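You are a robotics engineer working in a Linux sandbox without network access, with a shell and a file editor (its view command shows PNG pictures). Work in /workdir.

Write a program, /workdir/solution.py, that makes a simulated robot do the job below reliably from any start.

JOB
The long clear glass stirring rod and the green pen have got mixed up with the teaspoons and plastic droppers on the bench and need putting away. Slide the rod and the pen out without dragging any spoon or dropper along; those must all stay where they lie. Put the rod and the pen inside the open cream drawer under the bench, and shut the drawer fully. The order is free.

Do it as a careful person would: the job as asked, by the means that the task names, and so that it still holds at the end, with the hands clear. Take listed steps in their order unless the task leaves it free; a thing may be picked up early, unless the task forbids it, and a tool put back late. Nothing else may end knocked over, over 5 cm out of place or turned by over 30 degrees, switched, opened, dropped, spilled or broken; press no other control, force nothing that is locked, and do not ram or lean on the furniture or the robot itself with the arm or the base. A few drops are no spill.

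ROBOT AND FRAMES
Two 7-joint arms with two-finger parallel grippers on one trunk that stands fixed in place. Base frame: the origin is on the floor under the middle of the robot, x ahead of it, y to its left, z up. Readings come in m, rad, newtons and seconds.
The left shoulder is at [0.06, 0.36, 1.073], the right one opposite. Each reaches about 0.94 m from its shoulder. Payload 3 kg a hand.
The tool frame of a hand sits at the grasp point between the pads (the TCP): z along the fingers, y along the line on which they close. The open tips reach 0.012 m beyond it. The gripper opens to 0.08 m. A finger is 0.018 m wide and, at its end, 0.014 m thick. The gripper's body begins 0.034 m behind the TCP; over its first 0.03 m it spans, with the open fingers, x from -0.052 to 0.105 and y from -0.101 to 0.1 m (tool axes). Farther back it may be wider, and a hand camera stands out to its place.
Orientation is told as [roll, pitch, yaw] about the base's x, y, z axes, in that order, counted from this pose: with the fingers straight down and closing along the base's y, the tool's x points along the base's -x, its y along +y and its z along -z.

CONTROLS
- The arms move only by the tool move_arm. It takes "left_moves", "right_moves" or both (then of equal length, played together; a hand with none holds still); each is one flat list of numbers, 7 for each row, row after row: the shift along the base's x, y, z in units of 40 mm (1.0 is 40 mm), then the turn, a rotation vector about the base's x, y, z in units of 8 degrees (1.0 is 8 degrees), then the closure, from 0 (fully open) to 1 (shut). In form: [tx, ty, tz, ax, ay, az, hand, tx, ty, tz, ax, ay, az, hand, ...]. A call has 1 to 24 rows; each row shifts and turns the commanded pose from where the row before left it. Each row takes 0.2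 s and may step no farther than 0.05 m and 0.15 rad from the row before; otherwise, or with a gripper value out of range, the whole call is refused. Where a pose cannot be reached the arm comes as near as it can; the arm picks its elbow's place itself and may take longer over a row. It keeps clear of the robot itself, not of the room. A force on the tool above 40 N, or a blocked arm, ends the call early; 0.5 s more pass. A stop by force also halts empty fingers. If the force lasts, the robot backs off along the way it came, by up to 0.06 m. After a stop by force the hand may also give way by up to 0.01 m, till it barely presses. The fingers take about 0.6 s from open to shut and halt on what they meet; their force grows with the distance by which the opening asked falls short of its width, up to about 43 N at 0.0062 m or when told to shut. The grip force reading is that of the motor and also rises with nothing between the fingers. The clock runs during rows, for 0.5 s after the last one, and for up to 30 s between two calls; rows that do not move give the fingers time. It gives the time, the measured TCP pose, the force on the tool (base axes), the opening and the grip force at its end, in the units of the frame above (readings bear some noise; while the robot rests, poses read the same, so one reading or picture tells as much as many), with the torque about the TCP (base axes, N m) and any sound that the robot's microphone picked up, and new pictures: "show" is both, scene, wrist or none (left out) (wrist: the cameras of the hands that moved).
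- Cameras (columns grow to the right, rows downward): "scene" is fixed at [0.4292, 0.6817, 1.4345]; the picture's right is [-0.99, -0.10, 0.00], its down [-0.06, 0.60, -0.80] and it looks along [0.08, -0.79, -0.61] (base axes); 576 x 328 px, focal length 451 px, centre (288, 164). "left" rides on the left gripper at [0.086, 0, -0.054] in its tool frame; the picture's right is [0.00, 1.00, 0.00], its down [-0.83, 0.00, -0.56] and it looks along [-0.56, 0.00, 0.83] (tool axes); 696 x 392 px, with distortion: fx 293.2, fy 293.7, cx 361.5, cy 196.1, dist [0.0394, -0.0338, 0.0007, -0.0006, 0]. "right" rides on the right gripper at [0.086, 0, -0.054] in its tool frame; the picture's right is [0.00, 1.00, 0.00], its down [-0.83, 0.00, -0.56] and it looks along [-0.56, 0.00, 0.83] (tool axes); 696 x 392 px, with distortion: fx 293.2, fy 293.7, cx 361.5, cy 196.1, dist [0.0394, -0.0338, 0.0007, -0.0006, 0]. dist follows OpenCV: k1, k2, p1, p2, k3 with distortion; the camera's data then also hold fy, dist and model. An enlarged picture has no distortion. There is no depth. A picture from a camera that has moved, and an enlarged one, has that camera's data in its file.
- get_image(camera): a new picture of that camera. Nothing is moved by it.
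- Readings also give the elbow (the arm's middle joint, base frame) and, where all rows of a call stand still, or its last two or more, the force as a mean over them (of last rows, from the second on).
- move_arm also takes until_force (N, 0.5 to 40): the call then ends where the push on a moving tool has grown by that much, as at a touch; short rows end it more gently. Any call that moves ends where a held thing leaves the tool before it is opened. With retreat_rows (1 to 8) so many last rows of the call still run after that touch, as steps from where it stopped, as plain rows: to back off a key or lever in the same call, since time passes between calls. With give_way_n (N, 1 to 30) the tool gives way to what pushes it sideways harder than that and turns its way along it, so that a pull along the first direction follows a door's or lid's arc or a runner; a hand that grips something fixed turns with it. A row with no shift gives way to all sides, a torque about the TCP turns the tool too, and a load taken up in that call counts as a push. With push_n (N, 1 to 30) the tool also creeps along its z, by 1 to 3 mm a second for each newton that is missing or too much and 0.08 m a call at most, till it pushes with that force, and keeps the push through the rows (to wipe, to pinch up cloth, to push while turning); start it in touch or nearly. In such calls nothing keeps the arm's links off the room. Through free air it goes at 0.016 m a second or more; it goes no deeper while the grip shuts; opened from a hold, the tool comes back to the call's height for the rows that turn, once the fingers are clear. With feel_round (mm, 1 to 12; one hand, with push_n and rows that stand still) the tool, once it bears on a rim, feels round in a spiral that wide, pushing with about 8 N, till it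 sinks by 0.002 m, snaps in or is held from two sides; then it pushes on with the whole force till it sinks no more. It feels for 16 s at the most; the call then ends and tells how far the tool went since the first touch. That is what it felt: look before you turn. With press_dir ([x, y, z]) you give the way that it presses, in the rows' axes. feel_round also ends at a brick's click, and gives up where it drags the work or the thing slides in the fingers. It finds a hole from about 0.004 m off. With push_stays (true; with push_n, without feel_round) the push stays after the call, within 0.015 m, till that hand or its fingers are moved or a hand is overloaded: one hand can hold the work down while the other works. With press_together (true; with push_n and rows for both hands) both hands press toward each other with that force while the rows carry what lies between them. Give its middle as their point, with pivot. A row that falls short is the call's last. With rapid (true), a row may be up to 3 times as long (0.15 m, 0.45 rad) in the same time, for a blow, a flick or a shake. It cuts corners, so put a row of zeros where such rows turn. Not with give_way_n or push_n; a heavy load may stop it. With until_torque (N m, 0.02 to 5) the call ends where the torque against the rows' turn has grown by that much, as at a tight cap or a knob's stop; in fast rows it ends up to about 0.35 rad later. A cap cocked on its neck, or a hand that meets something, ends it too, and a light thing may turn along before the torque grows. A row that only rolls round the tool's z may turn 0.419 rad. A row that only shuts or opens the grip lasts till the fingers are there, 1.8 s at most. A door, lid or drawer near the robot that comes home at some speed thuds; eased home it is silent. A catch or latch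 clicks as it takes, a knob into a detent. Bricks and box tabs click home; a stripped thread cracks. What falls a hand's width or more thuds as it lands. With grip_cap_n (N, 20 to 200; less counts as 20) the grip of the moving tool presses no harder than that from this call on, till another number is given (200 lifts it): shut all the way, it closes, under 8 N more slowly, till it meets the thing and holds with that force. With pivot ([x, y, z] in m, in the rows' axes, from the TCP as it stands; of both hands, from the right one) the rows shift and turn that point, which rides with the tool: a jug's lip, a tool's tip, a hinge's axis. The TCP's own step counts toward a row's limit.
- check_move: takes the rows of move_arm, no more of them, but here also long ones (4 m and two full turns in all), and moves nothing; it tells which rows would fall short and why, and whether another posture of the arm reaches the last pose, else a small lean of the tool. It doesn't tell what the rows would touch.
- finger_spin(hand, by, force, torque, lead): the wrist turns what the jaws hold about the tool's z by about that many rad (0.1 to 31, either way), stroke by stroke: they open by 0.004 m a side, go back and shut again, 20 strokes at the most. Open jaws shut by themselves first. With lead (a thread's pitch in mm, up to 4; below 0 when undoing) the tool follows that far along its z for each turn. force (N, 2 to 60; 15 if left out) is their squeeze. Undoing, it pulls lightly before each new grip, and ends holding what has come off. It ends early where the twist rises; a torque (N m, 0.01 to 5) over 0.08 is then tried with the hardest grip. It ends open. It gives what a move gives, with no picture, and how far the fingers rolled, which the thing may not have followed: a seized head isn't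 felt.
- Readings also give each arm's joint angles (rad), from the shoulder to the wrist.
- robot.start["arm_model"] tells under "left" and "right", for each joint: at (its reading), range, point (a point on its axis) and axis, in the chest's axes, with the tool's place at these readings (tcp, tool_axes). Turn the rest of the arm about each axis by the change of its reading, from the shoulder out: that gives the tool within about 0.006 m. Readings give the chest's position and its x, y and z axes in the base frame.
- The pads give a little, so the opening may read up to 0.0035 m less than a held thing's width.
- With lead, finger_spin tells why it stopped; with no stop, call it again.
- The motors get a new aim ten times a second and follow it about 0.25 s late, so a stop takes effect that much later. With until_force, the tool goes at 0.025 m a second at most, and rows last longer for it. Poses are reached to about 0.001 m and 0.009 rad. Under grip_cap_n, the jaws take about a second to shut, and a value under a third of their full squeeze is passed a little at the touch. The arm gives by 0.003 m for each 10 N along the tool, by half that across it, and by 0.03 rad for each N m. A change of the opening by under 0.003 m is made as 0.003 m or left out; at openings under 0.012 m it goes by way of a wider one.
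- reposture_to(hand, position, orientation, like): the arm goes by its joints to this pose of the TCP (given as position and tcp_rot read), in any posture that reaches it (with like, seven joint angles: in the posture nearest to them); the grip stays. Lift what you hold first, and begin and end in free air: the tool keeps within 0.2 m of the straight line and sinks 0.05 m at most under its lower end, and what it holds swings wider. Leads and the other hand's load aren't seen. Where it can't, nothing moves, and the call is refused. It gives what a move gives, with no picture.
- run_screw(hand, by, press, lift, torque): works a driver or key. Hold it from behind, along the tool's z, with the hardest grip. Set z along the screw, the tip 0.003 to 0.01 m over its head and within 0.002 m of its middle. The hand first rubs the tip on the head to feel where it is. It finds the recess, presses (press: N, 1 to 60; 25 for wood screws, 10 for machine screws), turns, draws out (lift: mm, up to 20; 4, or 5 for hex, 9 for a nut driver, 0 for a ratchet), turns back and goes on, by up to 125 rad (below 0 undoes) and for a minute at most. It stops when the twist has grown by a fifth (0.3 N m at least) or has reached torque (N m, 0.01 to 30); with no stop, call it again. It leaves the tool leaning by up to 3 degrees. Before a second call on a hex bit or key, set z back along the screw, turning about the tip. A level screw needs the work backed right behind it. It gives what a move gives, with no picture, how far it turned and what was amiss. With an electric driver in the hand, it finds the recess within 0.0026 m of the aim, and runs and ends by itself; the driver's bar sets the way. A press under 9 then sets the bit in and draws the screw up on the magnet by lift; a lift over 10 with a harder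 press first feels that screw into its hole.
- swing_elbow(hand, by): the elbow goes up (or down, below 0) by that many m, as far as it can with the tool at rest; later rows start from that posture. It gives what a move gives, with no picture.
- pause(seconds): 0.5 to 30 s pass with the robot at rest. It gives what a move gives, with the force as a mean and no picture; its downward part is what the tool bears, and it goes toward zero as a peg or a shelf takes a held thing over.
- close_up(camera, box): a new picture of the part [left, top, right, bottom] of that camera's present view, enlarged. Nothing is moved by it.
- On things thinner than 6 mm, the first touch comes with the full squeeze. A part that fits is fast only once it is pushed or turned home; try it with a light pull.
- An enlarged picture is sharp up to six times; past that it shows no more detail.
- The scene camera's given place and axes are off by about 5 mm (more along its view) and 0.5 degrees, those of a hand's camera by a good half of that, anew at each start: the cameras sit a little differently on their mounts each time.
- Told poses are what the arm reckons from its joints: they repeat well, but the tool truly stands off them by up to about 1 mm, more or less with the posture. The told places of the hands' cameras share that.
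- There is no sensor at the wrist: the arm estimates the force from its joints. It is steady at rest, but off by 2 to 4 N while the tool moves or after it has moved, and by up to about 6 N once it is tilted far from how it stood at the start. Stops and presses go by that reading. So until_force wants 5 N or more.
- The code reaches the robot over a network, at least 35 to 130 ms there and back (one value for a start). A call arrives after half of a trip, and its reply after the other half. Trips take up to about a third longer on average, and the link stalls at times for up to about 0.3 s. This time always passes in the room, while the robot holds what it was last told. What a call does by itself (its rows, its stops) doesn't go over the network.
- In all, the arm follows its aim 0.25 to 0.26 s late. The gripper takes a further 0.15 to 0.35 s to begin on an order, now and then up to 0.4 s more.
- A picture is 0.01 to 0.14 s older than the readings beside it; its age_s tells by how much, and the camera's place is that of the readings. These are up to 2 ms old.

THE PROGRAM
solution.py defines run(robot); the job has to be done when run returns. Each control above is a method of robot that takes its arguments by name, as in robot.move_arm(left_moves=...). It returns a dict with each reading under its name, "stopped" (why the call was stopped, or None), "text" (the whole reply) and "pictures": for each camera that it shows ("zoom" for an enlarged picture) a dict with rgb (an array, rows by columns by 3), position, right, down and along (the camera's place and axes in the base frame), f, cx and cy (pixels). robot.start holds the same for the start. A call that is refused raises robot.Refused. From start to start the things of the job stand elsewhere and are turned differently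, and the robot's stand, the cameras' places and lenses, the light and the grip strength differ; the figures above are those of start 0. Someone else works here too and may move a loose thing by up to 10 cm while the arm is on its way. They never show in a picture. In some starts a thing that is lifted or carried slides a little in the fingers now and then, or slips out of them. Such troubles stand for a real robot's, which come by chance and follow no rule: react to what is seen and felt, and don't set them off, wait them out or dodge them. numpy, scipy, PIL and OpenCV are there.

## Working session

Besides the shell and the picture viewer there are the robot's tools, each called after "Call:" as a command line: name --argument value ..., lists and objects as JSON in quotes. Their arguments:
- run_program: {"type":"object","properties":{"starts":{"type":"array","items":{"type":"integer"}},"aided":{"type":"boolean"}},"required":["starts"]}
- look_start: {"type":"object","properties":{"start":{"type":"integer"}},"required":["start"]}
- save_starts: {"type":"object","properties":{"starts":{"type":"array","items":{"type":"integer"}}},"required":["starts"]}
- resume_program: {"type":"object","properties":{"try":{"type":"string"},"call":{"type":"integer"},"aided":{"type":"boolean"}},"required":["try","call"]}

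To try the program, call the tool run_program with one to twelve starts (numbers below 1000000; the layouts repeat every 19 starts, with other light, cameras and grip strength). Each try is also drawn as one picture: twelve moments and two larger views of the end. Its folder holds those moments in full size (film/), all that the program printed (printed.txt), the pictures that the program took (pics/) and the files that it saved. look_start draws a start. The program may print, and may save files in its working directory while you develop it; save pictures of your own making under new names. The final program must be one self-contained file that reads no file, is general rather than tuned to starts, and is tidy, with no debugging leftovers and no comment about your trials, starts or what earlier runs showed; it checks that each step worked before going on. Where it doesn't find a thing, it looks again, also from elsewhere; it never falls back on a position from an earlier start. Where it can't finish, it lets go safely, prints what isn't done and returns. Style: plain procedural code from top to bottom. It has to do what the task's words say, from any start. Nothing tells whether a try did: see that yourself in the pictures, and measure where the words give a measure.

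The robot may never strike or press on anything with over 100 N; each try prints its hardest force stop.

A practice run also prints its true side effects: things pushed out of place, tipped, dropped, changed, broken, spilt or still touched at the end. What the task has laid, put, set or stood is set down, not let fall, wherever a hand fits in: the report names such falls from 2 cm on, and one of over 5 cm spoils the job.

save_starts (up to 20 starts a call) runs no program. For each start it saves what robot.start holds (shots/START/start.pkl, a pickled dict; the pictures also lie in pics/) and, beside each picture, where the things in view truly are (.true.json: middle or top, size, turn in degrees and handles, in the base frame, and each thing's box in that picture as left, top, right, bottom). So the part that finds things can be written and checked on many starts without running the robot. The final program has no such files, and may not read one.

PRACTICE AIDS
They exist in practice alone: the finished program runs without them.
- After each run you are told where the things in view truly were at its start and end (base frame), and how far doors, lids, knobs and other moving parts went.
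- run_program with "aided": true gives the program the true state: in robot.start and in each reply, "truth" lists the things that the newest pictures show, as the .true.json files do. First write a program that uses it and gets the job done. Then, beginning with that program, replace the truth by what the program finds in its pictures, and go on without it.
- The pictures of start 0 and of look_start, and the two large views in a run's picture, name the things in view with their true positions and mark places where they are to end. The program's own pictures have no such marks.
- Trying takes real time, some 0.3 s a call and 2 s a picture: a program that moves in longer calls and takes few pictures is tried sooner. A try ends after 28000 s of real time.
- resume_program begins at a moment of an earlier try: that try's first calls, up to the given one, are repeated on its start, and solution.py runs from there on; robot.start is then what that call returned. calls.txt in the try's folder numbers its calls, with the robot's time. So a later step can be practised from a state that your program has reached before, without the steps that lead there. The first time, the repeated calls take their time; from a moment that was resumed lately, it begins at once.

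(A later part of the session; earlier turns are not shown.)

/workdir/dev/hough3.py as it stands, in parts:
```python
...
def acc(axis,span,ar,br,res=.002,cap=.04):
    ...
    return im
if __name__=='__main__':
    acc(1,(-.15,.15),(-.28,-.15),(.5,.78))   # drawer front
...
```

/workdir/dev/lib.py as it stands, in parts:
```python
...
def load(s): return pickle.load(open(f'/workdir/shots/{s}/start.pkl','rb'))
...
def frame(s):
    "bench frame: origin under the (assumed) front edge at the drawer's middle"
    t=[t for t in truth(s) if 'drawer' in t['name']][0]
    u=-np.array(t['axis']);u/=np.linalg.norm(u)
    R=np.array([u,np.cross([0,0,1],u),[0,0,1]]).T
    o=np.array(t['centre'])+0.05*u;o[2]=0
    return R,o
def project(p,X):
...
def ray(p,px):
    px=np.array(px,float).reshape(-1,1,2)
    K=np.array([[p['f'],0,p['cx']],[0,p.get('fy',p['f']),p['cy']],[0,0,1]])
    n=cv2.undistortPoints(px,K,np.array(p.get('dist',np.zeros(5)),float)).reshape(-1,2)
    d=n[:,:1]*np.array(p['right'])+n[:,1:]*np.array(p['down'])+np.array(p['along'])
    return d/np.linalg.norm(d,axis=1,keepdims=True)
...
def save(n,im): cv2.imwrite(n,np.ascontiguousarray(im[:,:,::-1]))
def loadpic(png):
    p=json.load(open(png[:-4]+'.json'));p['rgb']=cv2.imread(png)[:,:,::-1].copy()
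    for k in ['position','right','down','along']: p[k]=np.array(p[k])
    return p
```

View /workdir/dev/r.png

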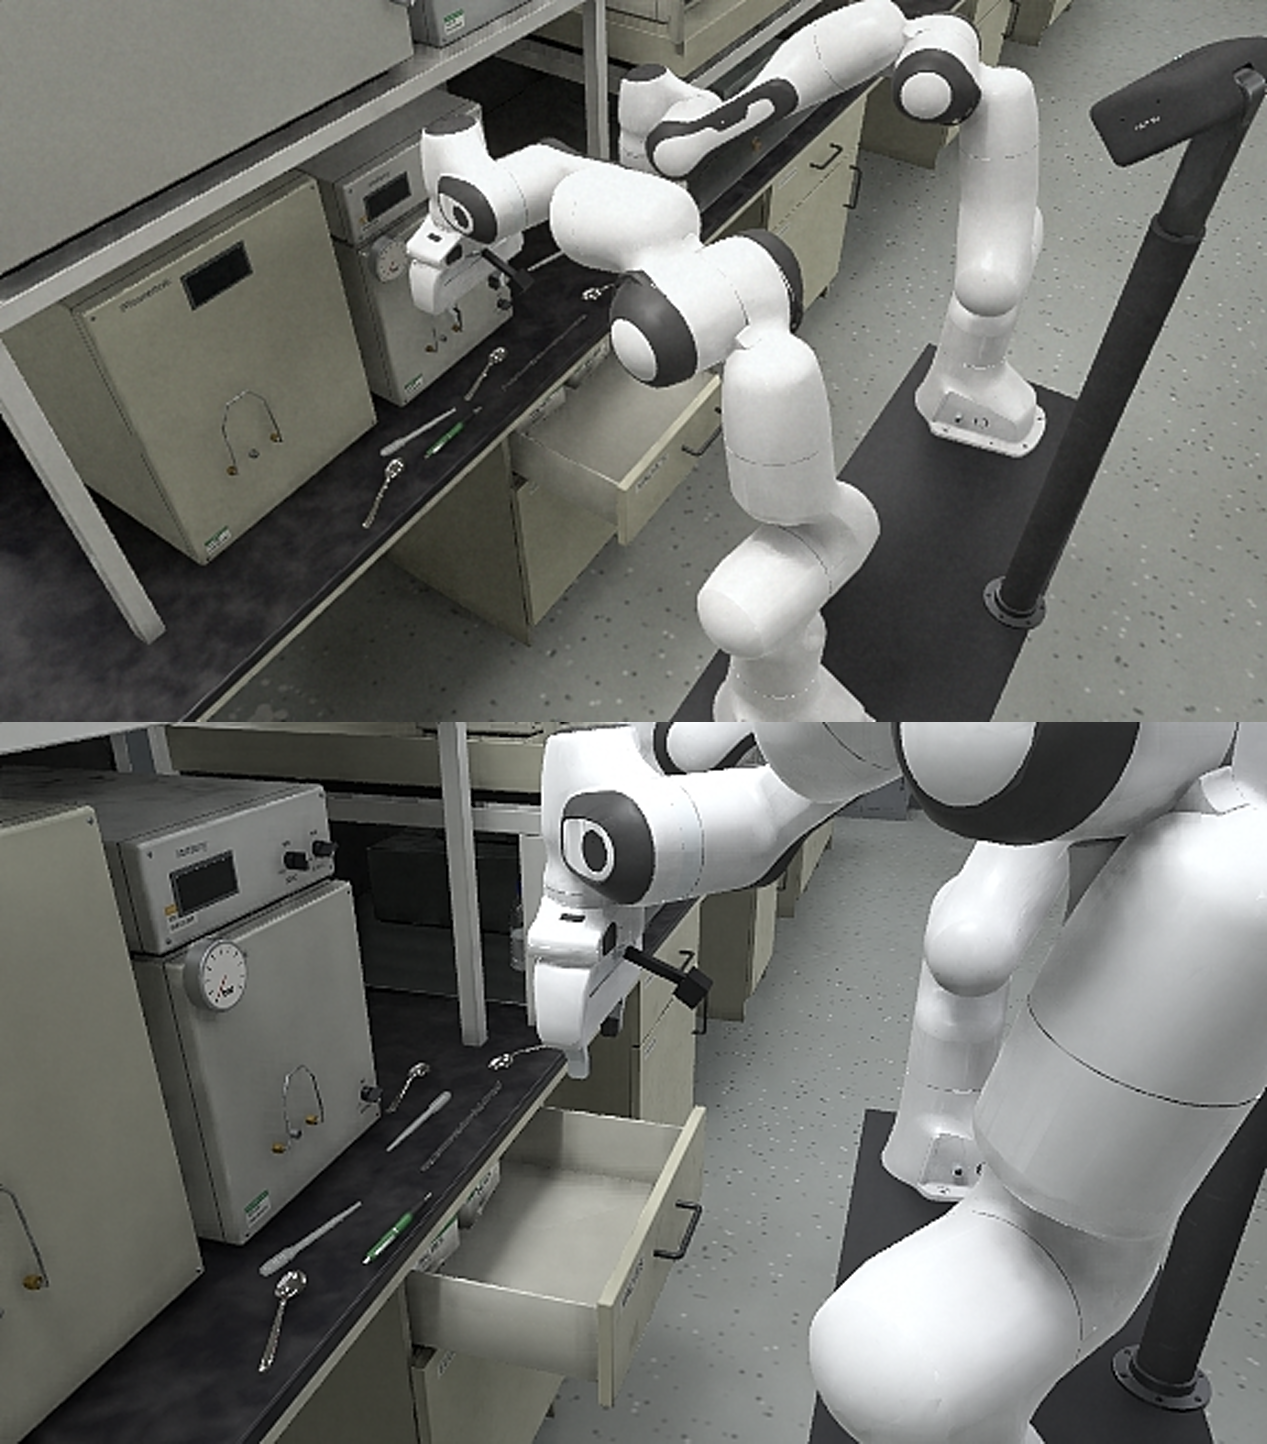

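```bash
cd /workdir; cat > dev/base.py <<'E'
import numpy as np, pickle
from scipy.spatial.transform import Rotation as Rot
DOWN=np.diag([-1.,1,-1])
S={}
def note(r):
    S.update({k:v for k,v in r.items() if k!='pictures'});return r
def pose(h): return np.array(S[h+'_position']),Rot.from_euler('xyz',S[h+'_tcp_rot']).as_matrix()@DOWN
def ori(yaw,pitch=0,roll=0):
    "deg; roll about the tool's x, pitch about the tool's y, then yaw"
    return Rot.from_euler('xyz',[roll,pitch,yaw],degrees=True).as_matrix()@DOWN
def go(robot,h,p,R=None,c=0,step=.04,turn=.13,hold=0,**kw):
    p0,R0=pose(h);R=R0 if R is None else R
    d=np.array(p)-p0;w=Rot.from_matrix(R@R0.T).as_rotvec()
    n=max(1,int(np.ceil(max(np.linalg.norm(d)/step,np.linalg.norm(w)/turn))))
    rows=[[*(d/n/.04),*(w/n/np.radians(8)),c]]*n+[[0]*6+[c]]*hold
    for i in range(0,len(rows),24):
        r=note(robot.move_arm(**{h+'_moves':[float(x) for q in rows[i:i+24] for x in q]},**kw))
        if r['stopped']: break
    return r
def show(h,tag=''):
    print(tag,S['time_s'],S['stopped'],S[h+'_position'],S[h+'_tcp_rot'],'F',S[h+'_ft_force'],'w',S[h+'_opening'],S[h+'_grasp_force'],S[h+'_joint angles'])
E
cat dev/base.py - > solution.py <<'E'
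def run(robot):
    note(robot.start)
    r=go(robot,'right',[.35,-.5,1.1]);print(r['text']);print(r.keys())
    h='left'
    r=go(robot,h,[.6,.1,1.0],ori(90),show='both');show(h,'yaw90')
    r=robot.close_up(camera='left',box=[200,100,500,270]);print(r['text'],{k:(v if k!='rgb' else v.shape) for k,v in r['pictures']['zoom'].items()})
    r=robot.close_up(camera='scene',box=[200,60,420,200])
    r=go(robot,h,[.69,-.06,.88],ori(90),show='both');show(h,'low')
    r=go(robot,h,[.69,.06,.86],ori(90),show='both');show(h,'low')
    r=robot.close_up(camera='scene',box=[100,80,300,280])
    r=go(robot,h,[.69,.06,.86],ori(90),c=1,hold=4,show='both');show(h,'shut')
    for roll in (0,5,10,15,-10):
        go(robot,h,[.692,.06,.825],ori(90,0,roll),c=1)
        r=go(robot,h,[.692,.06,.80],ori(90,0,roll),c=1,step=.002,until_force=6);show(h,f'touch {roll}')
        r=go(robot,h,[.692,.06,.825],c=1)
    print(r['text'])
    go(robot,h,[.62,.1,1.0],ori(90))
    r=go(robot,h,[.62,.1,1.0],ori(0,-50),show='both');show(h,'front')
    r=go(robot,h,[.62,.25,1.1],ori(0,-70),show='both');show(h,'front')
    r=go(robot,h,[.62,-.05,1.1],ori(0,-70),show='both');show(h,'front')
    r=go(robot,h,[.5,.1,1.0],ori(0))
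    r=go(robot,h,[.45,.0,1.0],ori(-90),show='both');show(h,'-90')
    r=go(robot,h,[.45,-.1,.95],ori(0,15),show='both');show(h,'drawer')
    r=robot.check_move(left_moves=[10,0,0,0,0,0,0, 10,0,0,0,0,0,0]);print(r)
    r=robot.check_move(left_moves=[1,0,0,0,0,0,0]);print(r)
E
```

```text
(no output)
```

Call:
run_program --starts '[0]' --aided true

```text
start 0: the program ran to its end; ended at 54 s after 32 calls; force stops 0; side effects: none; picture: runs/002_start0/film.png
truly, at the start (base frame, m): stirring rod middle [0.72, -0.068, 0.803], turned -90.0 degrees; valves drawer middle [0.61, -0.12, 0.622], slid to 0.25 (shut 0.0, open 0.38); pen middle [0.712, 0.158, 0.805], turned 90.0 degrees; teaspoon middle [0.836, -0.132, 0.807], turned 149.0 degrees; dropper middle [0.892, -0.28, 0.807], turned 19.0 degrees; teaspoon middle [0.725, -0.288, 0.807], turned 70.0 degrees; teaspoon middle [0.725, 0.342, 0.807], turned -70.0 degrees; dropper middle [0.77, 0.212, 0.807], turned -100.0 degrees; left instrument stand flow dial middle [0.82, -0.022, 0.86], turned to 0.0 degrees (shut 0.0, open 240.0); left instrument stand zero dial middle [0.84, 0.033, 1.174], turned to 120.0 degrees (shut 0.0, open 240.0); left instrument stand range dial middle [0.84, -0.022, 1.174], turned to 0.0 degrees (shut 0.0, open 240.0)
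truly, at the end (base frame, m): stirring rod middle [0.7, -0.142, 0.804], turned -90.0 degrees; valves drawer middle [0.61, -0.12, 0.622], slid to 0.25 (shut 0.0, open 0.38); pen middle [0.712, 0.158, 0.805], turned 90.0 degrees; teaspoon middle [0.836, -0.132, 0.807], turned 149.0 degrees; dropper middle [0.892, -0.28, 0.807], turned 19.0 degrees; teaspoon middle [0.725, -0.288, 0.807], turned 70.0 degrees; left instrument stand flow dial middle [0.82, -0.022, 0.86], turned to 0.0 degrees (shut 0.0, open 240.0)
truly, parts that move: valves drawer slides from 0 (shut) to 380 (open) mm: 250 at the start, 250 to 250 on the way, 250 at the end; left instrument stand flow dial turns from 0 (shut) to 240 (open) degrees: 0 at the start, 0 to 0 on the way, 0 at the end; left instrument stand zero dial turns from 0 (shut) to 240 (open) degrees: 120 at the start, 120 to 120 on the way, 120 at the end; left instrument stand range dial turns from 0 (shut) to 240 (open) degrees: 0 at the start, 0 to 0 on the way, 0 at the end
eaches the last pose from here)', 'truth': [{'name': 'stirring rod', 'centre': [0.7, -0.142, 0.804], 'size': [0.25, 0.007, 0.007], 'yaw': -90.0, 'tilt': 95, 'foot_top_z': [0.8, 0.807]}, {'name': 'valves drawer', 'centre': [0.61, -0.12, 0.622], 'handles': [[0.417, -0.12, 0.662]], 'moves': 'slides', 'axis': [-1.0, 0.0, 0.0], 'now': 0.25, 'shut_open': [0.0, 0.38]}, {'name': 'pen', 'centre': [0.712, 0.158, 0.805], 'size': [0.142, 0.012, 0.01], 'yaw': 90.0, 'tilt': 0, 'foot_top_z': [0.8, 0.81]}, {'name': 'teaspoon', 'centre': [0.836, -0.132, 0.807], 'size': [0.14, 0.029, 0.014], 'yaw': 149.0, 'tilt': 0, 'foot_top_z': [0.8, 0.814], 'handles': [[0.853, -0.142, 0.807]]}, {'name': 'dropper', 'centre': [0.892, -0.28, 0.807], 'size': [0.155, 0.013, 0.014], 'yaw': 19.0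, 'tilt': 0, 'foot_top_z': [0.8, 0.814]}, {'name': 'teaspoon', 'centre': [0.725, -0.288, 0.807], 'size': [0.14, 0.029, 0.014], 'yaw': 70.0, 'tilt': 0, 'foot_top_z': [0.8, 0.814], 'handles': [[0.718, -0.306, 0.807]]}, {'name': 'left instrument stand flow dial', 'centre': [0.82, -0.022, 0.86], 'handles': [[0.813, -0.022, 0.86]], 'moves': 'turns', 'axis': [1.0, 0.0, 0.0], 'pivot': [0.83, -0.022, 0.86], 'now': 0.0, 'shut_open': [0.0, 240.0]}], 'pictures': {}}
{'stopped': None, 'text': 'every row is in reach', 'every row is in reach': '', 'truth': [{'name': 'stirring rod', 'centre': [0.7, -0.142, 0.804], 'size': [0.25, 0.007, 0.007], 'yaw': -90.0, 'tilt': 95, 'foot_top_z': [0.8, 0.807]}, {'name': 'valves drawer', 'centre': [0.61, -0.12, 0.622], 'handles': [[0.417, -0.12, 0.662]], 'moves': 'slides', 'axis': [-1.0, 0.0, 0.0], 'now': 0.25, 'shut_open': [0.0, 0.38]}, {'name': 'pen', 'centre': [0.712, 0.158, 0.805], 'size': [0.142, 0.012, 0.01], 'yaw': 90.0, 'tilt': 0, 'foot_top_z': [0.8, 0.81]}, {'name': 'teaspoon', 'centre': [0.836, -0.132, 0.807], 'size': [0.14, 0.029, 0.014], 'yaw': 149.0, 'tilt': 0, 'foot_top_z': [0.8, 0.814], 'handles': [[0.853, -0.142, 0.807]]}, {'name': 'dropper', 'centre': [0.892, -0.28, 0.807], 'size': [0.155, 0.013, 0.014], 'yaw': 19.0, 'tilt': 0, 'foot_top_z': [0.8, 0.814]}, {'name': 'teaspoon', 'centre': [0.725, -0.288, 0.807], 'size': [0.14, 0.029, 0.014], 'yaw': 70.0, 'tilt': 0, 'foot_top_z': [0.8, 0.814], 'handles': [[0.718, -0.306, 0.807]]}, {'name': 'left instrument stand flow dial', 'centre': [0.82, -0.022, 0.86], 'handles': [[0.813, -0.022, 0.86]], 'moves': 'turns', 'axis': [1.0, 0.0, 0.0], 'pivot': [0.83, -0.022, 0.86], 'now': 0.0, 'shut_open': [0.0, 240.0]}], 'pictures': {}}
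```

```bash
cd /workdir/runs/002_start0; ls . pics film; cut -c1-420 printed.txt; head -40 calls.txt | cut -c1-150
```

```text
.:
calls.txt
film
film.png
pics
printed.txt
solution.py

film:
00_0s.png
01_6s.png
02_8s.png
03_11s.png
04_17s.png
05_23s.png
06_29s.png
07_38s.png
08_42s.png
09_50s.png
10_53s.png
11_54s.png

pics:
000_left.json
000_left.png
000_right.json
000_right.png
000_scene.json
000_scene.png
002_left.json
002_left.png
002_scene.json
002_scene.png
003_zoom.json
003_zoom.png
004_zoom.json
004_zoom.png
005_left.json
005_left.png
005_scene.json
005_scene.png
006_left.json
006_left.png
006_scene.json
006_scene.png
007_zoom.json
007_zoom.png
008_left.json
008_left.png
008_scene.json
008_scene.png
028_left.json
028_left.png
028_scene.json
028_scene.png
029_left.json
029_left.png
029_scene.json
029_scene.png
030_left.json
030_left.png
030_scene.json
030_scene.png
032_left.json
032_left.png
032_scene.json
032_scene.png
033_left.json
033_left.png
033_scene.json
033_scene.png
time_s: 2.8
left_position: [0.4937, 0.1557, 1.0091]
left_tcp_rot: [0.0, 0.0, 0.0]
left_ft_force: [0.0, 0.5, -0.9]
left_wrist_torque: [0.04, 0.01, -0.04]
left_opening: 0.0801
left_grasp_force: 0.1
left_joint angles: [0.342, -0.124, 0.098, 2.384, 0.016, 0.881, 0.428]
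left_elbow: [0.0971, 0.3378, 1.3972]
right_position: [0.3508, -0.5001, 1.1002]
right_tcp_rot: [0.0, 0.0, 0.0]
right_ft_force: [0.0, 1.8, -0.1]
right_wrist_torque: [-0.1, 0.21, -0.05]
right_opening: 0.0801
right_grasp_force: 0.1
right_joint angles: [-0.197, -0.764, -0.215, 2.663, -0.157, 1.236, -0.302]
right_elbow: [-0.1009, -0.3461, 1.3571]
right joints allow a turn about the tool's z of: [3.491, -4.189]
chest position: [-0.0001, -0.0001, 1.073]
chest axes: [[1.0, 0.0, 0.0], [0.0, 1.0, 0.0], [0.0, 0.0, 1.0]]
dict_keys(['stopped', 'text', 'time_s', 'left_position', 'left_tcp_rot', 'left_ft_force', 'left_wrist_torque', 'left_opening', 'left_grasp_force', 'left_joint angles', 'left_elbow', 'right_position', 'right_tcp_rot', 'right_ft_force', 'right_wrist_torque', 'right_opening', 'right_grasp_force', 'right_joint angles', 'right_elbow', "right joints allow a turn about the tool's z of", 'chest position', 'chest axes', 'trut
yaw90 6.0 None [0.6005, 0.0998, 1.0008] [0.003, 0.002, 1.573] F [-4.6, 0.2, -0.6] w 0.0801 0.0 [0.375, 0.227, 0.077, 1.96, -0.017, 0.958, 2.033]
2.30 times; it has an f, cx and cy of its own {'position': array([0.6018, 0.0133, 1.0538]), 'right': array([-1.    , -0.004 ,  0.0062]), 'down': array([2.000e-04, 8.259e-01, 5.639e-01]), 'along': array([-0.0075,  0.5638, -0.8259]), 'f': 674.5, 'cx': 373.6, 'cy': 220.0, 'age_s': 0.037, 'rgb': (390, 696, 3)}
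low 8.2 None [0.6896, -0.0603, 0.8805] [-0.002, -0.003, 1.572] F [-2.3, 0.3, 0.2] w 0.0801 0.0 [0.728, 0.894, -0.209, 1.215, 0.183, 1.051, 2.077]
low 9.7 None [0.6895, 0.06, 0.859] [-0.005, 0.003, 1.562] F [-3.5, -1.6, -0.2] w 0.0801 0.0 [0.635, 0.717, -0.227, 1.597, 0.201, 0.843, 1.89]
shut 11.5 None [0.6908, 0.0607, 0.8605] [0.004, 0.002, 1.576] F [-2.2, -0.4, -0.7] w 0.0 32.8 [0.634, 0.723, -0.23, 1.583, 0.202, 0.862, 1.902]
touch 0 15.0 stopped in row 9 (left hand): the force on the tool changed by as much as was asked; the commanded pose now lies on the row's line, as far along as the tool got [0.6923, 0.0605, 0.8124] [0.0, -0.001, 1.567] F [-0.2, -1.0, 0.9] w 0.0 32.8 [0.623, 0.812, -0.215, 1.564, 0.215, 0.792, 1.888]
touch 5 19.2 stopped in row 10 (left hand): the force on the tool changed by as much as was asked; the commanded pose now lies on the row's line, as far along as the tool got [0.6924, 0.0603, 0.8134] [0.086, 0.005, 1.573] F [-1.5, -0.2, -1.3] w 0.0 33.2 [0.59, 0.843, -0.194, 1.477, 0.236, 0.92, 1.876]
touch 10 23.2 stopped in row 7 (left hand): the force on the tool changed by as much as was asked; the commanded pose now lies on the row's line, as far along as the tool got [0.6919, 0.0603, 0.8144] [0.173, -0.002, 1.572] F [-2.3, 0.8, 0.2] w 0.0 32.7 [0.562, 0.887, -0.182, 1.377, 0.243, 1.058, 1.871]
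touch 15 27.1 stopped in row 8 (left hand): the force on the tool changed by as much as was asked; the commanded pose now lies on the row's line, as far along as the tool got [0.6921, 0.0597, 0.8153] [0.263, -0.002, 1.573] F [-2.2, 0.3, 0.9] w 0.0 33.1 [0.531, 0.946, -0.164, 1.251, 0.253, 1.208, 1.869]
touch -10 31.6 stopped in row 8 (left hand): the force on the tool changed by as much as was asked; the commanded pose now lies on the row's line, as far along as the tool got [0.6924, 0.0604, 0.8143] [-0.169, 0.004, 1.566] F [-2.1, 1.0, 1.0] w 0.0 32.9 [0.75, 0.777, -0.325, 1.709, 0.278, 0.548, 1.869]
time_s: 32.4
left_position: [0.6919, 0.0597, 0.8253]
left_tcp_rot: [-0.171, 0.003, 1.566]
left_ft_force: [-3.4, 0.8, -0.4]
left_wrist_torque: [0.02, -0.41, -0.03]
left_opening: 0.0
left_grasp_force: 33.2
left_joint angles: [0.757, 0.754, -0.333, 1.717, 0.272, 0.562, 1.873]
left_elbow: [0.2771, 0.1921, 1.25]
right_position: [0.3508, -0.4999, 1.1002]
right_tcp_rot: [0.0, 0.0, 0.0]
right_ft_force: [-0.5, 0.7, -0.7]
right_wrist_torque: [-0.12, 0.2, 0.02]
right_opening: 0.0801
right_grasp_force: 0.0
right_joint angles: [-0.197, -0.764, -0.215, 2.663, -0.157, 1.234, -0.302]
right_elbow: [-0.1009, -0.3461, 1.3571]
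left joints allow a turn about the tool's z of: [6.283, -0.524]
chest position: [-0.0, -0.0, 1.073]
chest axes: [[1.0, 0.0, 0.0], [0.0, 1.0, -0.0001], [0.0, 0.0001, 1.0]]
front 37.5 None [0.6194, 0.1003, 0.9989] [0.0, -0.874, -0.002] F [-1.6, 1.9, 0.8] w 0.0801 0.1 [1.012, 0.194, -0.644, 2.194, -1.682, 0.209, 2.021]
front 41.8 None [0.6197, 0.2508, 1.1009] [0.0, -1.218, 0.0] F [-3.2, 2.3, 1.5] w 0.0801 0.1 [-1.6, 0.695, 1.861, 2.447, -2.363, 0.714, 1.923]
front 44.1 None [0.6204, -0.0513, 1.0994] [0.005, -1.225, 0.0] F [-3.7, 3.5, 0.9] w 0.0801 0.0 [-0.454, 0.752, 1.449, 2.026, -2.152, 1.257, 1.899]
-90 50.1 None [0.4493, -0.0009, 0.9992] [-0.003, 0.0, -1.568] F [-1.1, 1.5, -1.4] w 0.0801 0.0 [-0.625, 1.253, 1.745, 2.117, -1.206, 1.55, -0.051]
drawer 53.4 None [0.451, -0.0989, 0.9495] [0.007, 0.257, 0.007] F [-2.6, 0.5, 1.5] w 0.0801 0.0 [-0.264, 1.154, 1.457, 1.765, -0.922, 1.433, 1.407]
{'stopped': None, 'text': 'left hand would fall short: row 1, 2 (row 1: the arm is stretched; short by 0.191 m and 0.0 rad; no clear posture reaches the last pose from here)', 'left hand would fall short': 'row 1, 2 (row 1: the arm is stretched; short by 0.191 m and 0.0 rad; no clear posture reaches the last pose from here)', 'truth': [{'name': 'stirring rod', 'centre': [0.7, -0.142, 0.804], 'size': [0.25, 0.007, 0.0
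{'stopped': None, 'text': 'every row is in reach', 'every row is in reach': '', 'truth': [{'name': 'stirring rod', 'centre': [0.7, -0.142, 0.804], 'size': [0.25, 0.007, 0.007], 'yaw': -90.0, 'tilt': 95, 'foot_top_z': [0.8, 0.807]}, {'name': 'valves drawer', 'centre': [0.61, -0.12, 0.622], 'handles': [[0.417, -0.12, 0.662]], 'moves': 'slides', 'axis': [-1.0, 0.0, 0.0], 'now': 0.25, 'shut_open': [0.0, 0.38]}, {'name': 
1 2.8 s move_arm
2 6.0 s move_arm
3 6.2 s close_up
4 6.3 s close_up
5 8.2 s move_arm
6 9.7 s move_arm
7 9.8 s close_up
8 11.5 s move_arm
9 12.5 s move_arm
10 15.0 s move_arm
11 15.8 s move_arm
12 16.7 s move_arm
13 19.2 s move_arm
14 20.2 s move_arm
15 21.1 s move_arm
16 23.2 s move_arm
17 24.0 s move_arm
18 24.9 s move_arm
19 27.1 s move_arm
20 27.9 s move_arm
21 29.4 s move_arm
22 31.6 s move_arm
23 32.4 s move_arm
24 34.1 s move_arm
25 37.5 s move_arm
26 41.8 s move_arm
27 44.1 s move_arm
28 46.9 s move_arm
29 50.1 s move_arm
30 53.4 s move_arm
31 53.6 s check_move
32 53.7 s check_move
```

View /workdir/runs/002_start0/film.png

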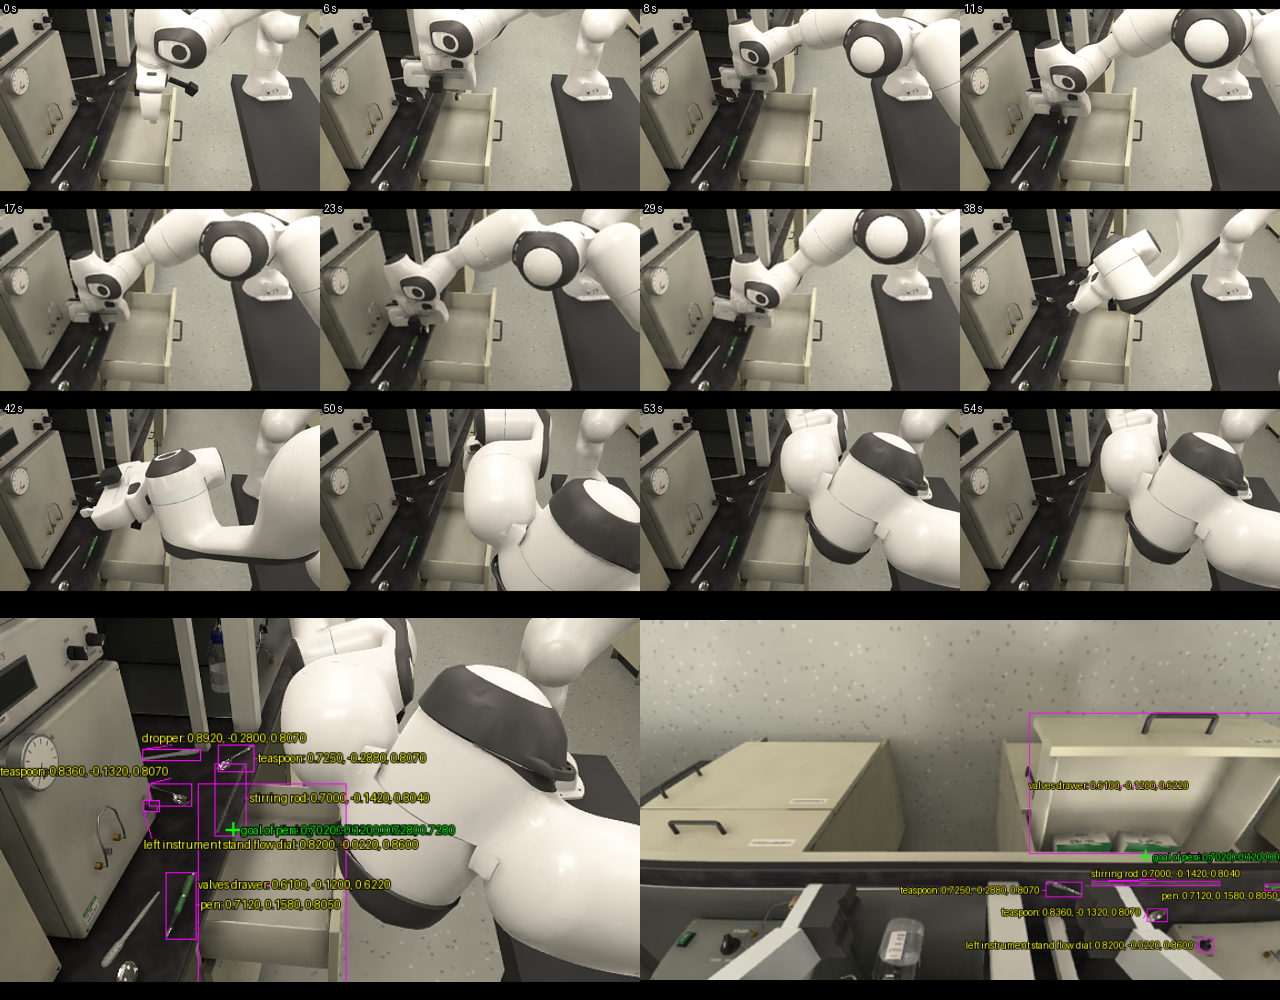

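```bash
cd /workdir/dev; cat > sheet.py <<'E'
import cv2,sys,numpy as np
def sheet(files,cols=2,w=696,h=392,out='/workdir/dev/r.png'):
    ims=[]
    for f in files:
        im=cv2.imread(f);k=min(w/im.shape[1],h/im.shape[0]);im=cv2.resize(im,None,fx=k,fy=k,interpolation=cv2.INTER_AREA if k<1 else cv2.INTER_CUBIC)
        c=np.zeros((h,w,3),'u1');c[:min(h,im.shape[0]),:min(w,im.shape[1])]=im[:h,:w]
        cv2.putText(c,f.split('/')[-1][:-4],(4,14),0,.5,(0,0,255),1);ims.append(c)
    while len(ims)%cols: ims.append(np.zeros((h,w,3),'u1'))
    cv2.imwrite(out,np.vstack([np.hstack(ims[i:i+cols]) for i in range(0,len(ims),cols)]))
if __name__=='__main__':
    sheet(sys.argv[3:],int(sys.argv[1]),int(sys.argv[2]),int(int(sys.argv[2])*392/696))
E
P=../runs/002_start0/pics; python3 sheet.py 2 696 $P/002_left.png $P/003_zoom.png $P/005_left.png $P/006_left.png $P/008_left.png $P/007_zoom.png $P/028_left.png $P/032_left.png
```

```text
(no output)
```

View /workdir/dev/r.png

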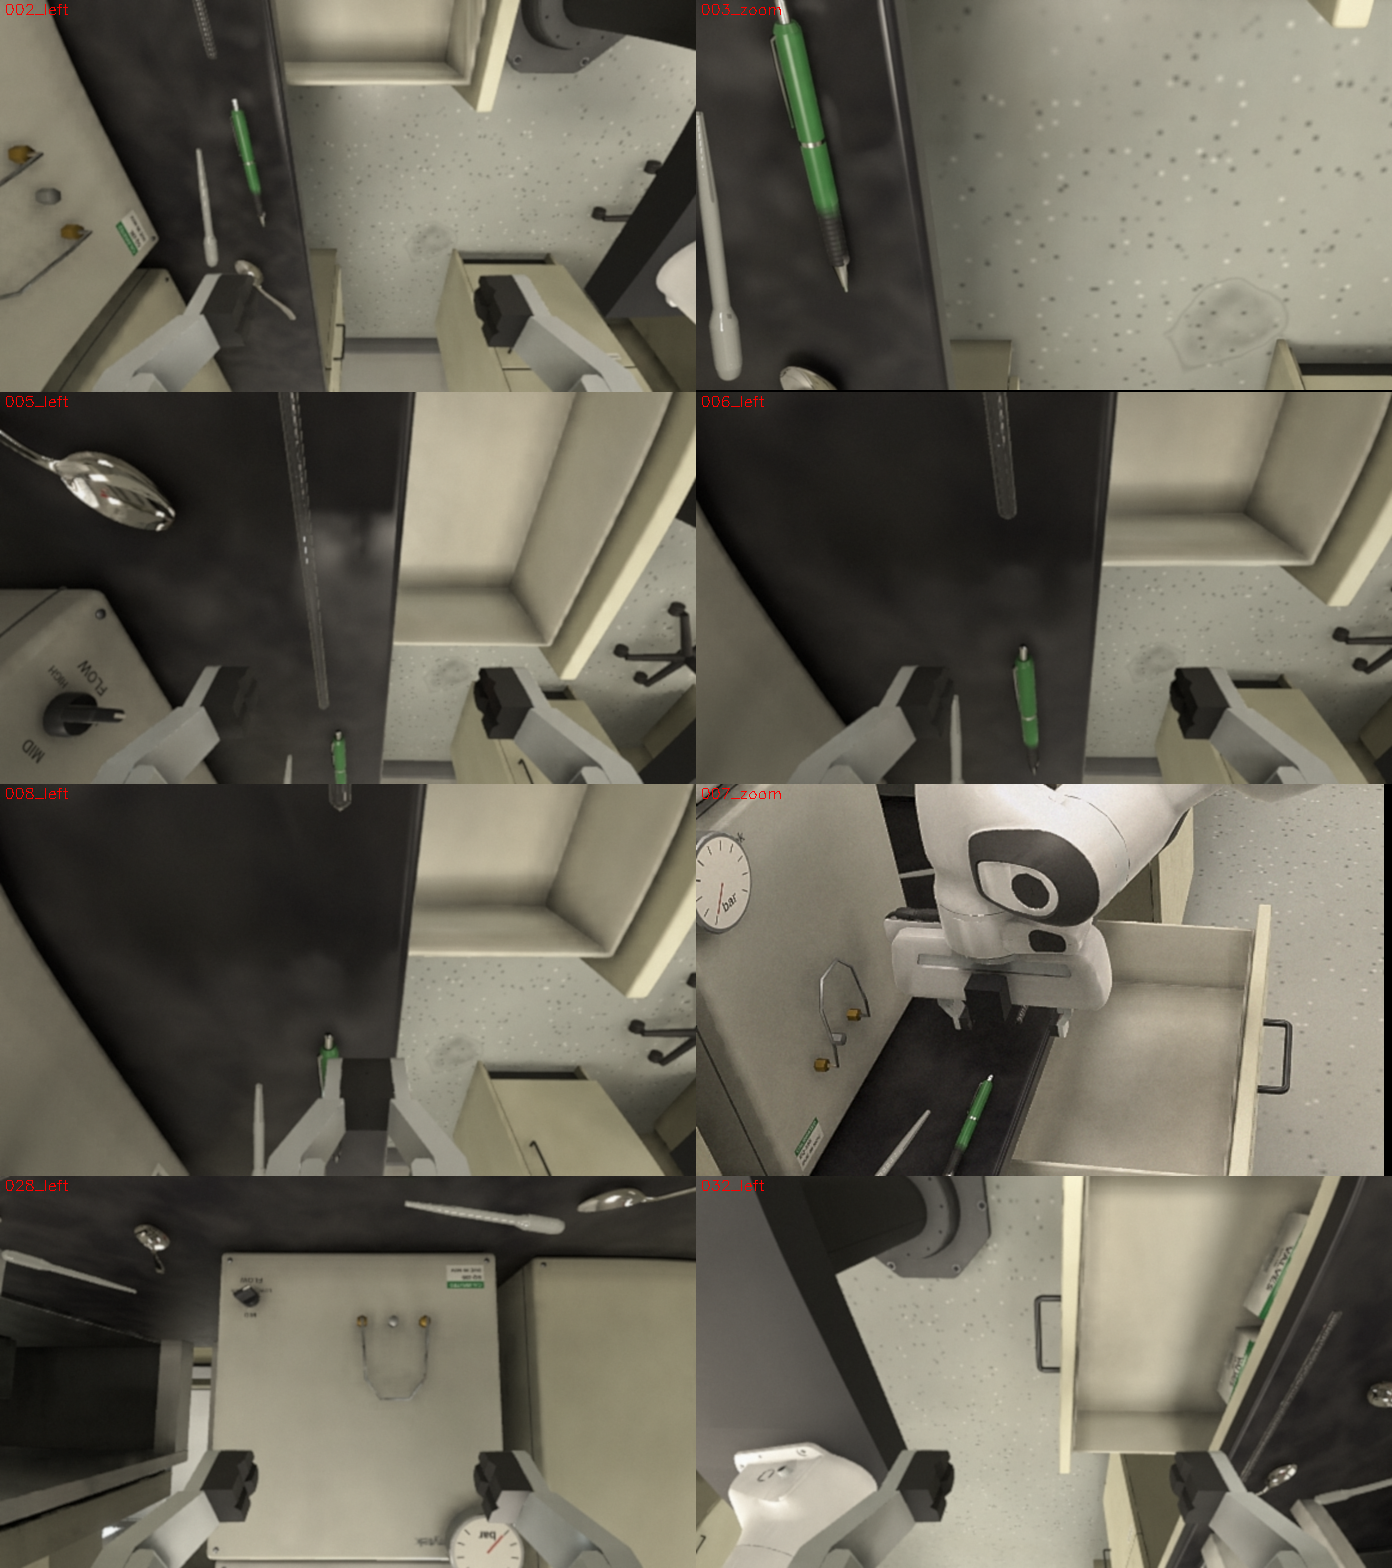

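```bash
cd /workdir/dev; cat > a2.py <<'E'
from hough3 import *
import hough3
R,o=frame(0);P='../runs/002_start0/pics/'
def tri(obs):
    A=np.zeros((3,3));b=np.zeros(3)
    for n,px in obs:
        p=loadpic(P+n+'.png');d=ray(p,px)[0];M=np.eye(3)-np.outer(d,d);A+=M;b+=M@p['position']
    X=np.linalg.solve(A,b)
    return np.round((X-o)@R,3),[np.round(project(loadpic(P+n+'.png'),X)[0]-px,0) for n,px in obs]
print('fit L',tri([('028_left',(425,146)),('002_left',(70,232))]))
print('tube L',tri([('028_left',(429,146)),('002_left',(90,233))]))
print('tube R',tri([('028_left',(360,147)),('002_left',(42,155))]))
print('dial tip',tri([('028_left',(238,118)),('005_left',(123,325))]))
acc(2,(.9,.94),(.1,.19),(.14,.3),.001)
acc(2,(.9,.94),(.1,.19),(.5,.8),.001)
acc(1,(.19,.24),(.1,.2),(.93,1.02),.001)
acc(1,(.29,.33),(.1,.2),(1.0,1.15),.001)
acc(1,(-.1,.7),(.05,.3),(1.2,1.5))
acc(2,(.85,1.1),(.05,.25),(.7,1.2))
acc(1,(-.6,-.35),(-.05,.2),(.95,1.4))
acc(2,(1.2,1.3),(0,.22),(-.4,-.15))
# mount plate in base frame
p=load(0)['pictures']['scene']
for px in [(415,119),(455,310)]:
    d=ray(p,px)[0];print(p['position']+d*(0.74-p['position'][2])/d[2])
p=load(4)['pictures']['scene']
for px in [(277,103),(35,262),(278,113)]:
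    d=ray(p,px)[0];print(p['position']+d*(0.74-p['position'][2])/d[2])
E
python3 a2.py; P=../runs/002_start0/pics; python3 sheet.py 2 696 $P/029_left.png $P/030_left.png $P/033_left.png $P/004_zoom.png
```

```text
fit L (array([0.164, 0.285, 0.883]), [array([-1., -1.]), array([-0.,  2.])])
tube L (array([0.144, 0.284, 0.888]), [array([-2., -2.]), array([-0.,  4.])])
tube R (array([0.139, 0.217, 0.891]), [array([-2., -1.]), array([-1.,  4.])])
dial tip (array([0.14 , 0.099, 0.859]), [array([-1., -4.]), array([-8.,  8.])])
axis 2 (0.9, 0.94) (0.149,0.281|1.00) (0.144,0.284|0.97) (0.149,0.219|0.83) (0.136,0.273|0.77) (0.156,0.217|0.75) (0.125,0.263|0.70) (0.129,0.267|0.69) (0.132,0.279|0.69) (0.134,0.264|0.68) (0.142,0.299|0.68) (0.167,0.277|0.67) (0.110,0.296|0.66) (0.117,0.253|0.65) (0.121,0.253|0.65)
axis 2 (0.9, 0.94) (0.104,0.681|1.00) (0.109,0.686|0.99) (0.129,0.774|0.94) (0.132,0.787|0.91) (0.113,0.790|0.90) (0.139,0.722|0.90) (0.135,0.717|0.89) (0.117,0.726|0.88) (0.102,0.783|0.88) (0.107,0.780|0.87) (0.115,0.800|0.87) (0.108,0.785|0.87) (0.123,0.738|0.86) (0.171,0.755|0.86)
axis 1 (0.19, 0.24) (0.108,0.932|1.00) (0.100,0.932|0.90) (0.130,0.977|0.65) (0.126,0.983|0.64) (0.100,0.957|0.63) (0.137,0.934|0.62) (0.126,0.931|0.62) (0.100,0.953|0.62) (0.101,0.977|0.61) (0.105,0.951|0.58) (0.137,0.959|0.58) (0.108,0.971|0.57) (0.141,0.978|0.56) (0.145,0.974|0.55)
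axis 1 (0.29, 0.33) (0.193,1.135|1.00) (0.183,1.132|0.93) (0.167,1.139|0.88) (0.175,1.142|0.88) (0.197,1.123|0.86) (0.152,1.143|0.79) (0.178,1.114|0.74) (0.153,1.150|0.72) (0.160,1.126|0.63)
axis 1 (-0.1, 0.7) (0.290,1.238|1.00) (0.086,1.202|0.96) (0.160,1.336|0.91) (0.080,1.228|0.91) (0.268,1.312|0.90) (0.268,1.264|0.86) (0.198,1.310|0.85) (0.246,1.326|0.85) (0.208,1.332|0.84) (0.228,1.326|0.84) (0.272,1.256|0.84) (0.120,1.352|0.82) (0.282,1.254|0.82) (0.104,1.202|0.82)
axis 2 (0.85, 1.1) (0.136,0.888|1.00) (0.128,0.858|0.89) (0.152,0.954|0.88) (0.124,0.826|0.87) (0.150,0.874|0.86) (0.144,0.848|0.86) (0.142,0.918|0.84) (0.172,0.758|0.82) (0.200,0.866|0.82) (0.130,0.866|0.81) (0.156,0.910|0.80) (0.118,0.800|0.80) (0.164,0.956|0.80) (0.168,0.982|0.77)
axis 1 (-0.6, -0.35) (0.042,1.152|1.00) (0.064,1.128|1.00) (0.034,1.156|1.00) (0.050,1.138|0.99) (0.064,1.146|0.90) (0.086,1.128|0.86) (0.102,1.112|0.77) (0.088,1.112|0.77) (0.000,1.190|0.75) (0.082,1.070|0.74) (-0.010,1.178|0.73) (0.056,1.096|0.73) (0.066,1.088|0.71) (0.122,1.106|0.71)
axis 2 (1.2, 1.3) (0.146,-0.176|1.00) (0.154,-0.196|0.96) (0.158,-0.228|0.96) (0.134,-0.188|0.93) (0.146,-0.206|0.89) (0.168,-0.216|0.87) (0.142,-0.216|0.85) (0.132,-0.216|0.82) (0.130,-0.230|0.79) (0.214,-0.156|0.78) (0.158,-0.164|0.77) (0.198,-0.284|0.75) (0.112,-0.194|0.74) (0.056,-0.270|0.73)
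[ 0.17389874 -0.48119704  0.74      ]
[0.18161955 0.17138155 0.74      ]
[0.13023472 0.49178499 0.74      ]
[ 0.16110503 -0.48824596  0.74      ]
[0.18173074 0.42824662 0.74      ]
```

View /workdir/dev/r.png

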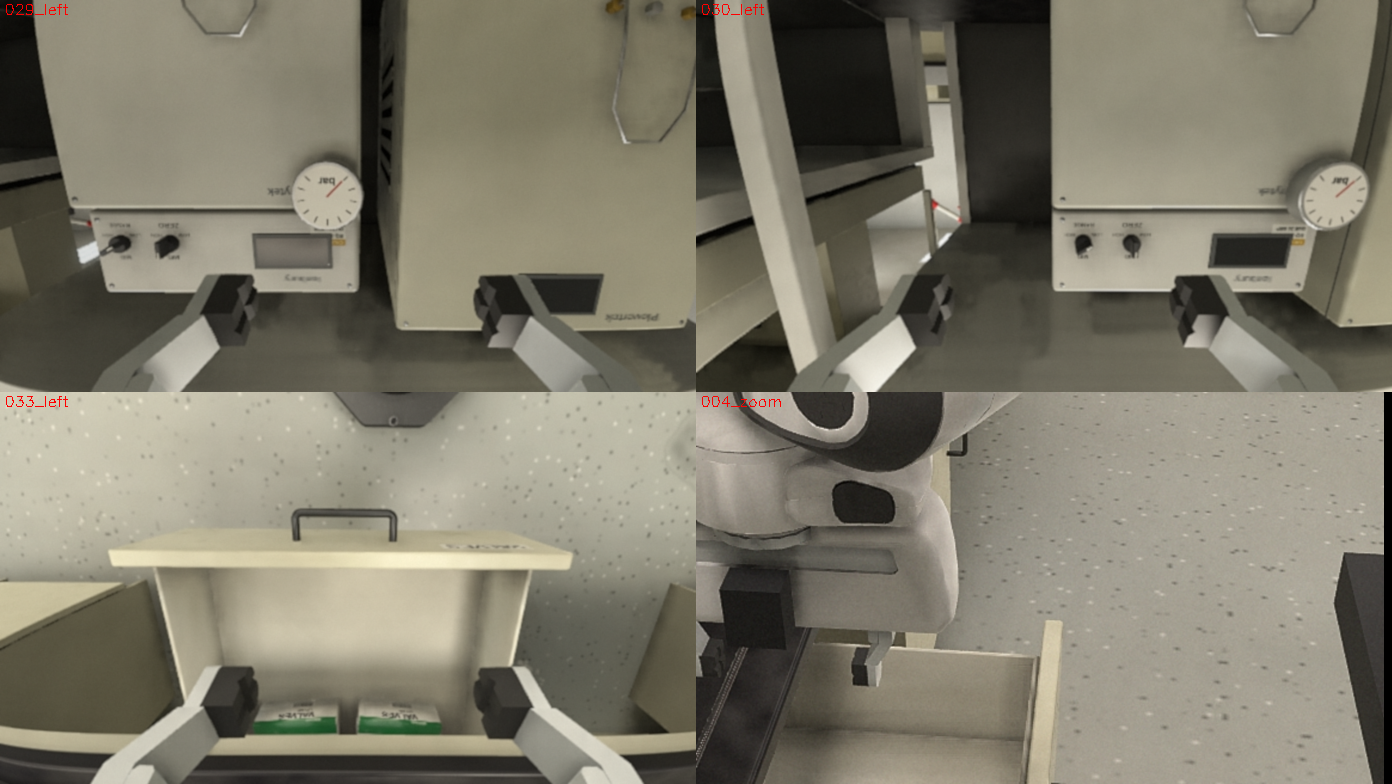

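```bash
cd /workdir/dev; sed -i 's/+0.05\*u;o\[2\]=0/+0.06*u;o[2]=0/' lib.py; cat > a3.py <<'E'
from lib import *
for s in range(0,19,3):
    d=load(s)
    for h in ['left','right']:
        p=d['pictures'][h];print(s,h,p['f'],p['cx'],p['cy'],p['dist'],np.round(p['position']-d[h+'_position'],4),p['along'],p['rgb'].shape)
# fingers rectified on the tool plane x=+0.009
ims=[]
for s,h in [(1,'right'),(3,'right'),(14,'left'),(16,'left'),(12,'left'),(13,'right')]:
    d=load(s);p=d['pictures'][h];res=.0002
    Y,Z=np.meshgrid(np.arange(-.075,.075,res),np.arange(.02,-.03,-res))
    X=np.stack([-np.full_like(Y,.009),Y,-Z],-1)+d[h+'_position']
    px,ok=project(p,X)
    im=cv2.remap(p['rgb'],(px[...,0]-.5).astype('f4'),(px[...,1]-.5).astype('f4'),cv2.INTER_CUBIC)
    for y in (-.054,-.04,.04,.054):
        for z in (.012,0,-.01): cv2.circle(im,(int((y+.075)/res),int((.02-z)/res)),2,(255,0,0),-1)
    ims.append(im[:250,:750])
save('r.png',np.vstack([np.hstack(ims[i:i+2]) for i in (0,2,4)]))
E
python3 a3.py
```

```text
0 left 293.2 361.5 196.1 [ 0.0394 -0.0338  0.0007 -0.0006  0.    ] [-0.0856  0.      0.0541] [ 0.5614  0.0009 -0.8275] (392, 696, 3)
0 right 293.2 361.5 196.1 [ 0.0394 -0.0338  0.0007 -0.0006  0.    ] [-0.0867  0.0006  0.0547] [ 0.5618  0.001  -0.8273] (392, 696, 3)
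3 left 293.2 361.5 196.1 [ 0.0394 -0.0338  0.0007 -0.0006  0.    ] [-0.0865 -0.0004  0.0538] [ 0.5629 -0.001  -0.8265] (392, 696, 3)
3 right 293.2 361.5 196.1 [ 0.0394 -0.0338  0.0007 -0.0006  0.    ] [-0.0856  0.0003  0.0545] [ 5.638e-01 -2.000e-04 -8.260e-01] (392, 696, 3)
6 left 293.2 361.5 196.1 [ 0.0394 -0.0338  0.0007 -0.0006  0.    ] [-0.0857  0.      0.0534] [ 0.5636 -0.0022 -0.8261] (392, 696, 3)
6 right 293.2 361.5 196.1 [ 0.0394 -0.0338  0.0007 -0.0006  0.    ] [-0.0868  0.001   0.0551] [ 0.5618 -0.0025 -0.8273] (392, 696, 3)
9 left 293.2 361.5 196.1 [ 0.0394 -0.0338  0.0007 -0.0006  0.    ] [-0.087   0.0006  0.0532] [ 5.633e-01 -8.000e-04 -8.263e-01] (392, 696, 3)
9 right 293.2 361.5 196.1 [ 0.0394 -0.0338  0.0007 -0.0006  0.    ] [-0.0856 -0.0007  0.0551] [ 5.623e-01  7.000e-04 -8.269e-01] (392, 696, 3)
12 left 293.2 361.5 196.1 [ 0.0394 -0.0338  0.0007 -0.0006  0.    ] [-0.0863  0.0005  0.0531] [ 0.5625 -0.     -0.8268] (392, 696, 3)
12 right 293.2 361.5 196.1 [ 0.0394 -0.0338  0.0007 -0.0006  0.    ] [-0.0864 -0.0011  0.055 ] [ 5.624e-01 -4.000e-04 -8.270e-01] (392, 696, 3)
15 left 293.2 361.5 196.1 [ 0.0394 -0.0338  0.0007 -0.0006  0.    ] [-0.086   0.      0.0538] [ 0.5628  0.     -0.8266] (392, 696, 3)
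15 right 293.2 361.5 196.1 [ 0.0394 -0.0338  0.0007 -0.0006  0.    ] [-0.0863  0.0008  0.0547] [ 5.627e-01  3.000e-04 -8.266e-01] (392, 696, 3)
18 left 293.2 361.5 196.1 [ 0.0394 -0.0338  0.0007 -0.0006  0.    ] [-0.0859  0.0006  0.0537] [ 0.5624 -0.0017 -0.8269] (392, 696, 3)
18 right 293.2 361.5 196.1 [ 0.0394 -0.0338  0.0007 -0.0006  0.    ] [-0.0869 -0.0004  0.0549] [ 0.5607 -0.0027 -0.828 ] (392, 696, 3)
```

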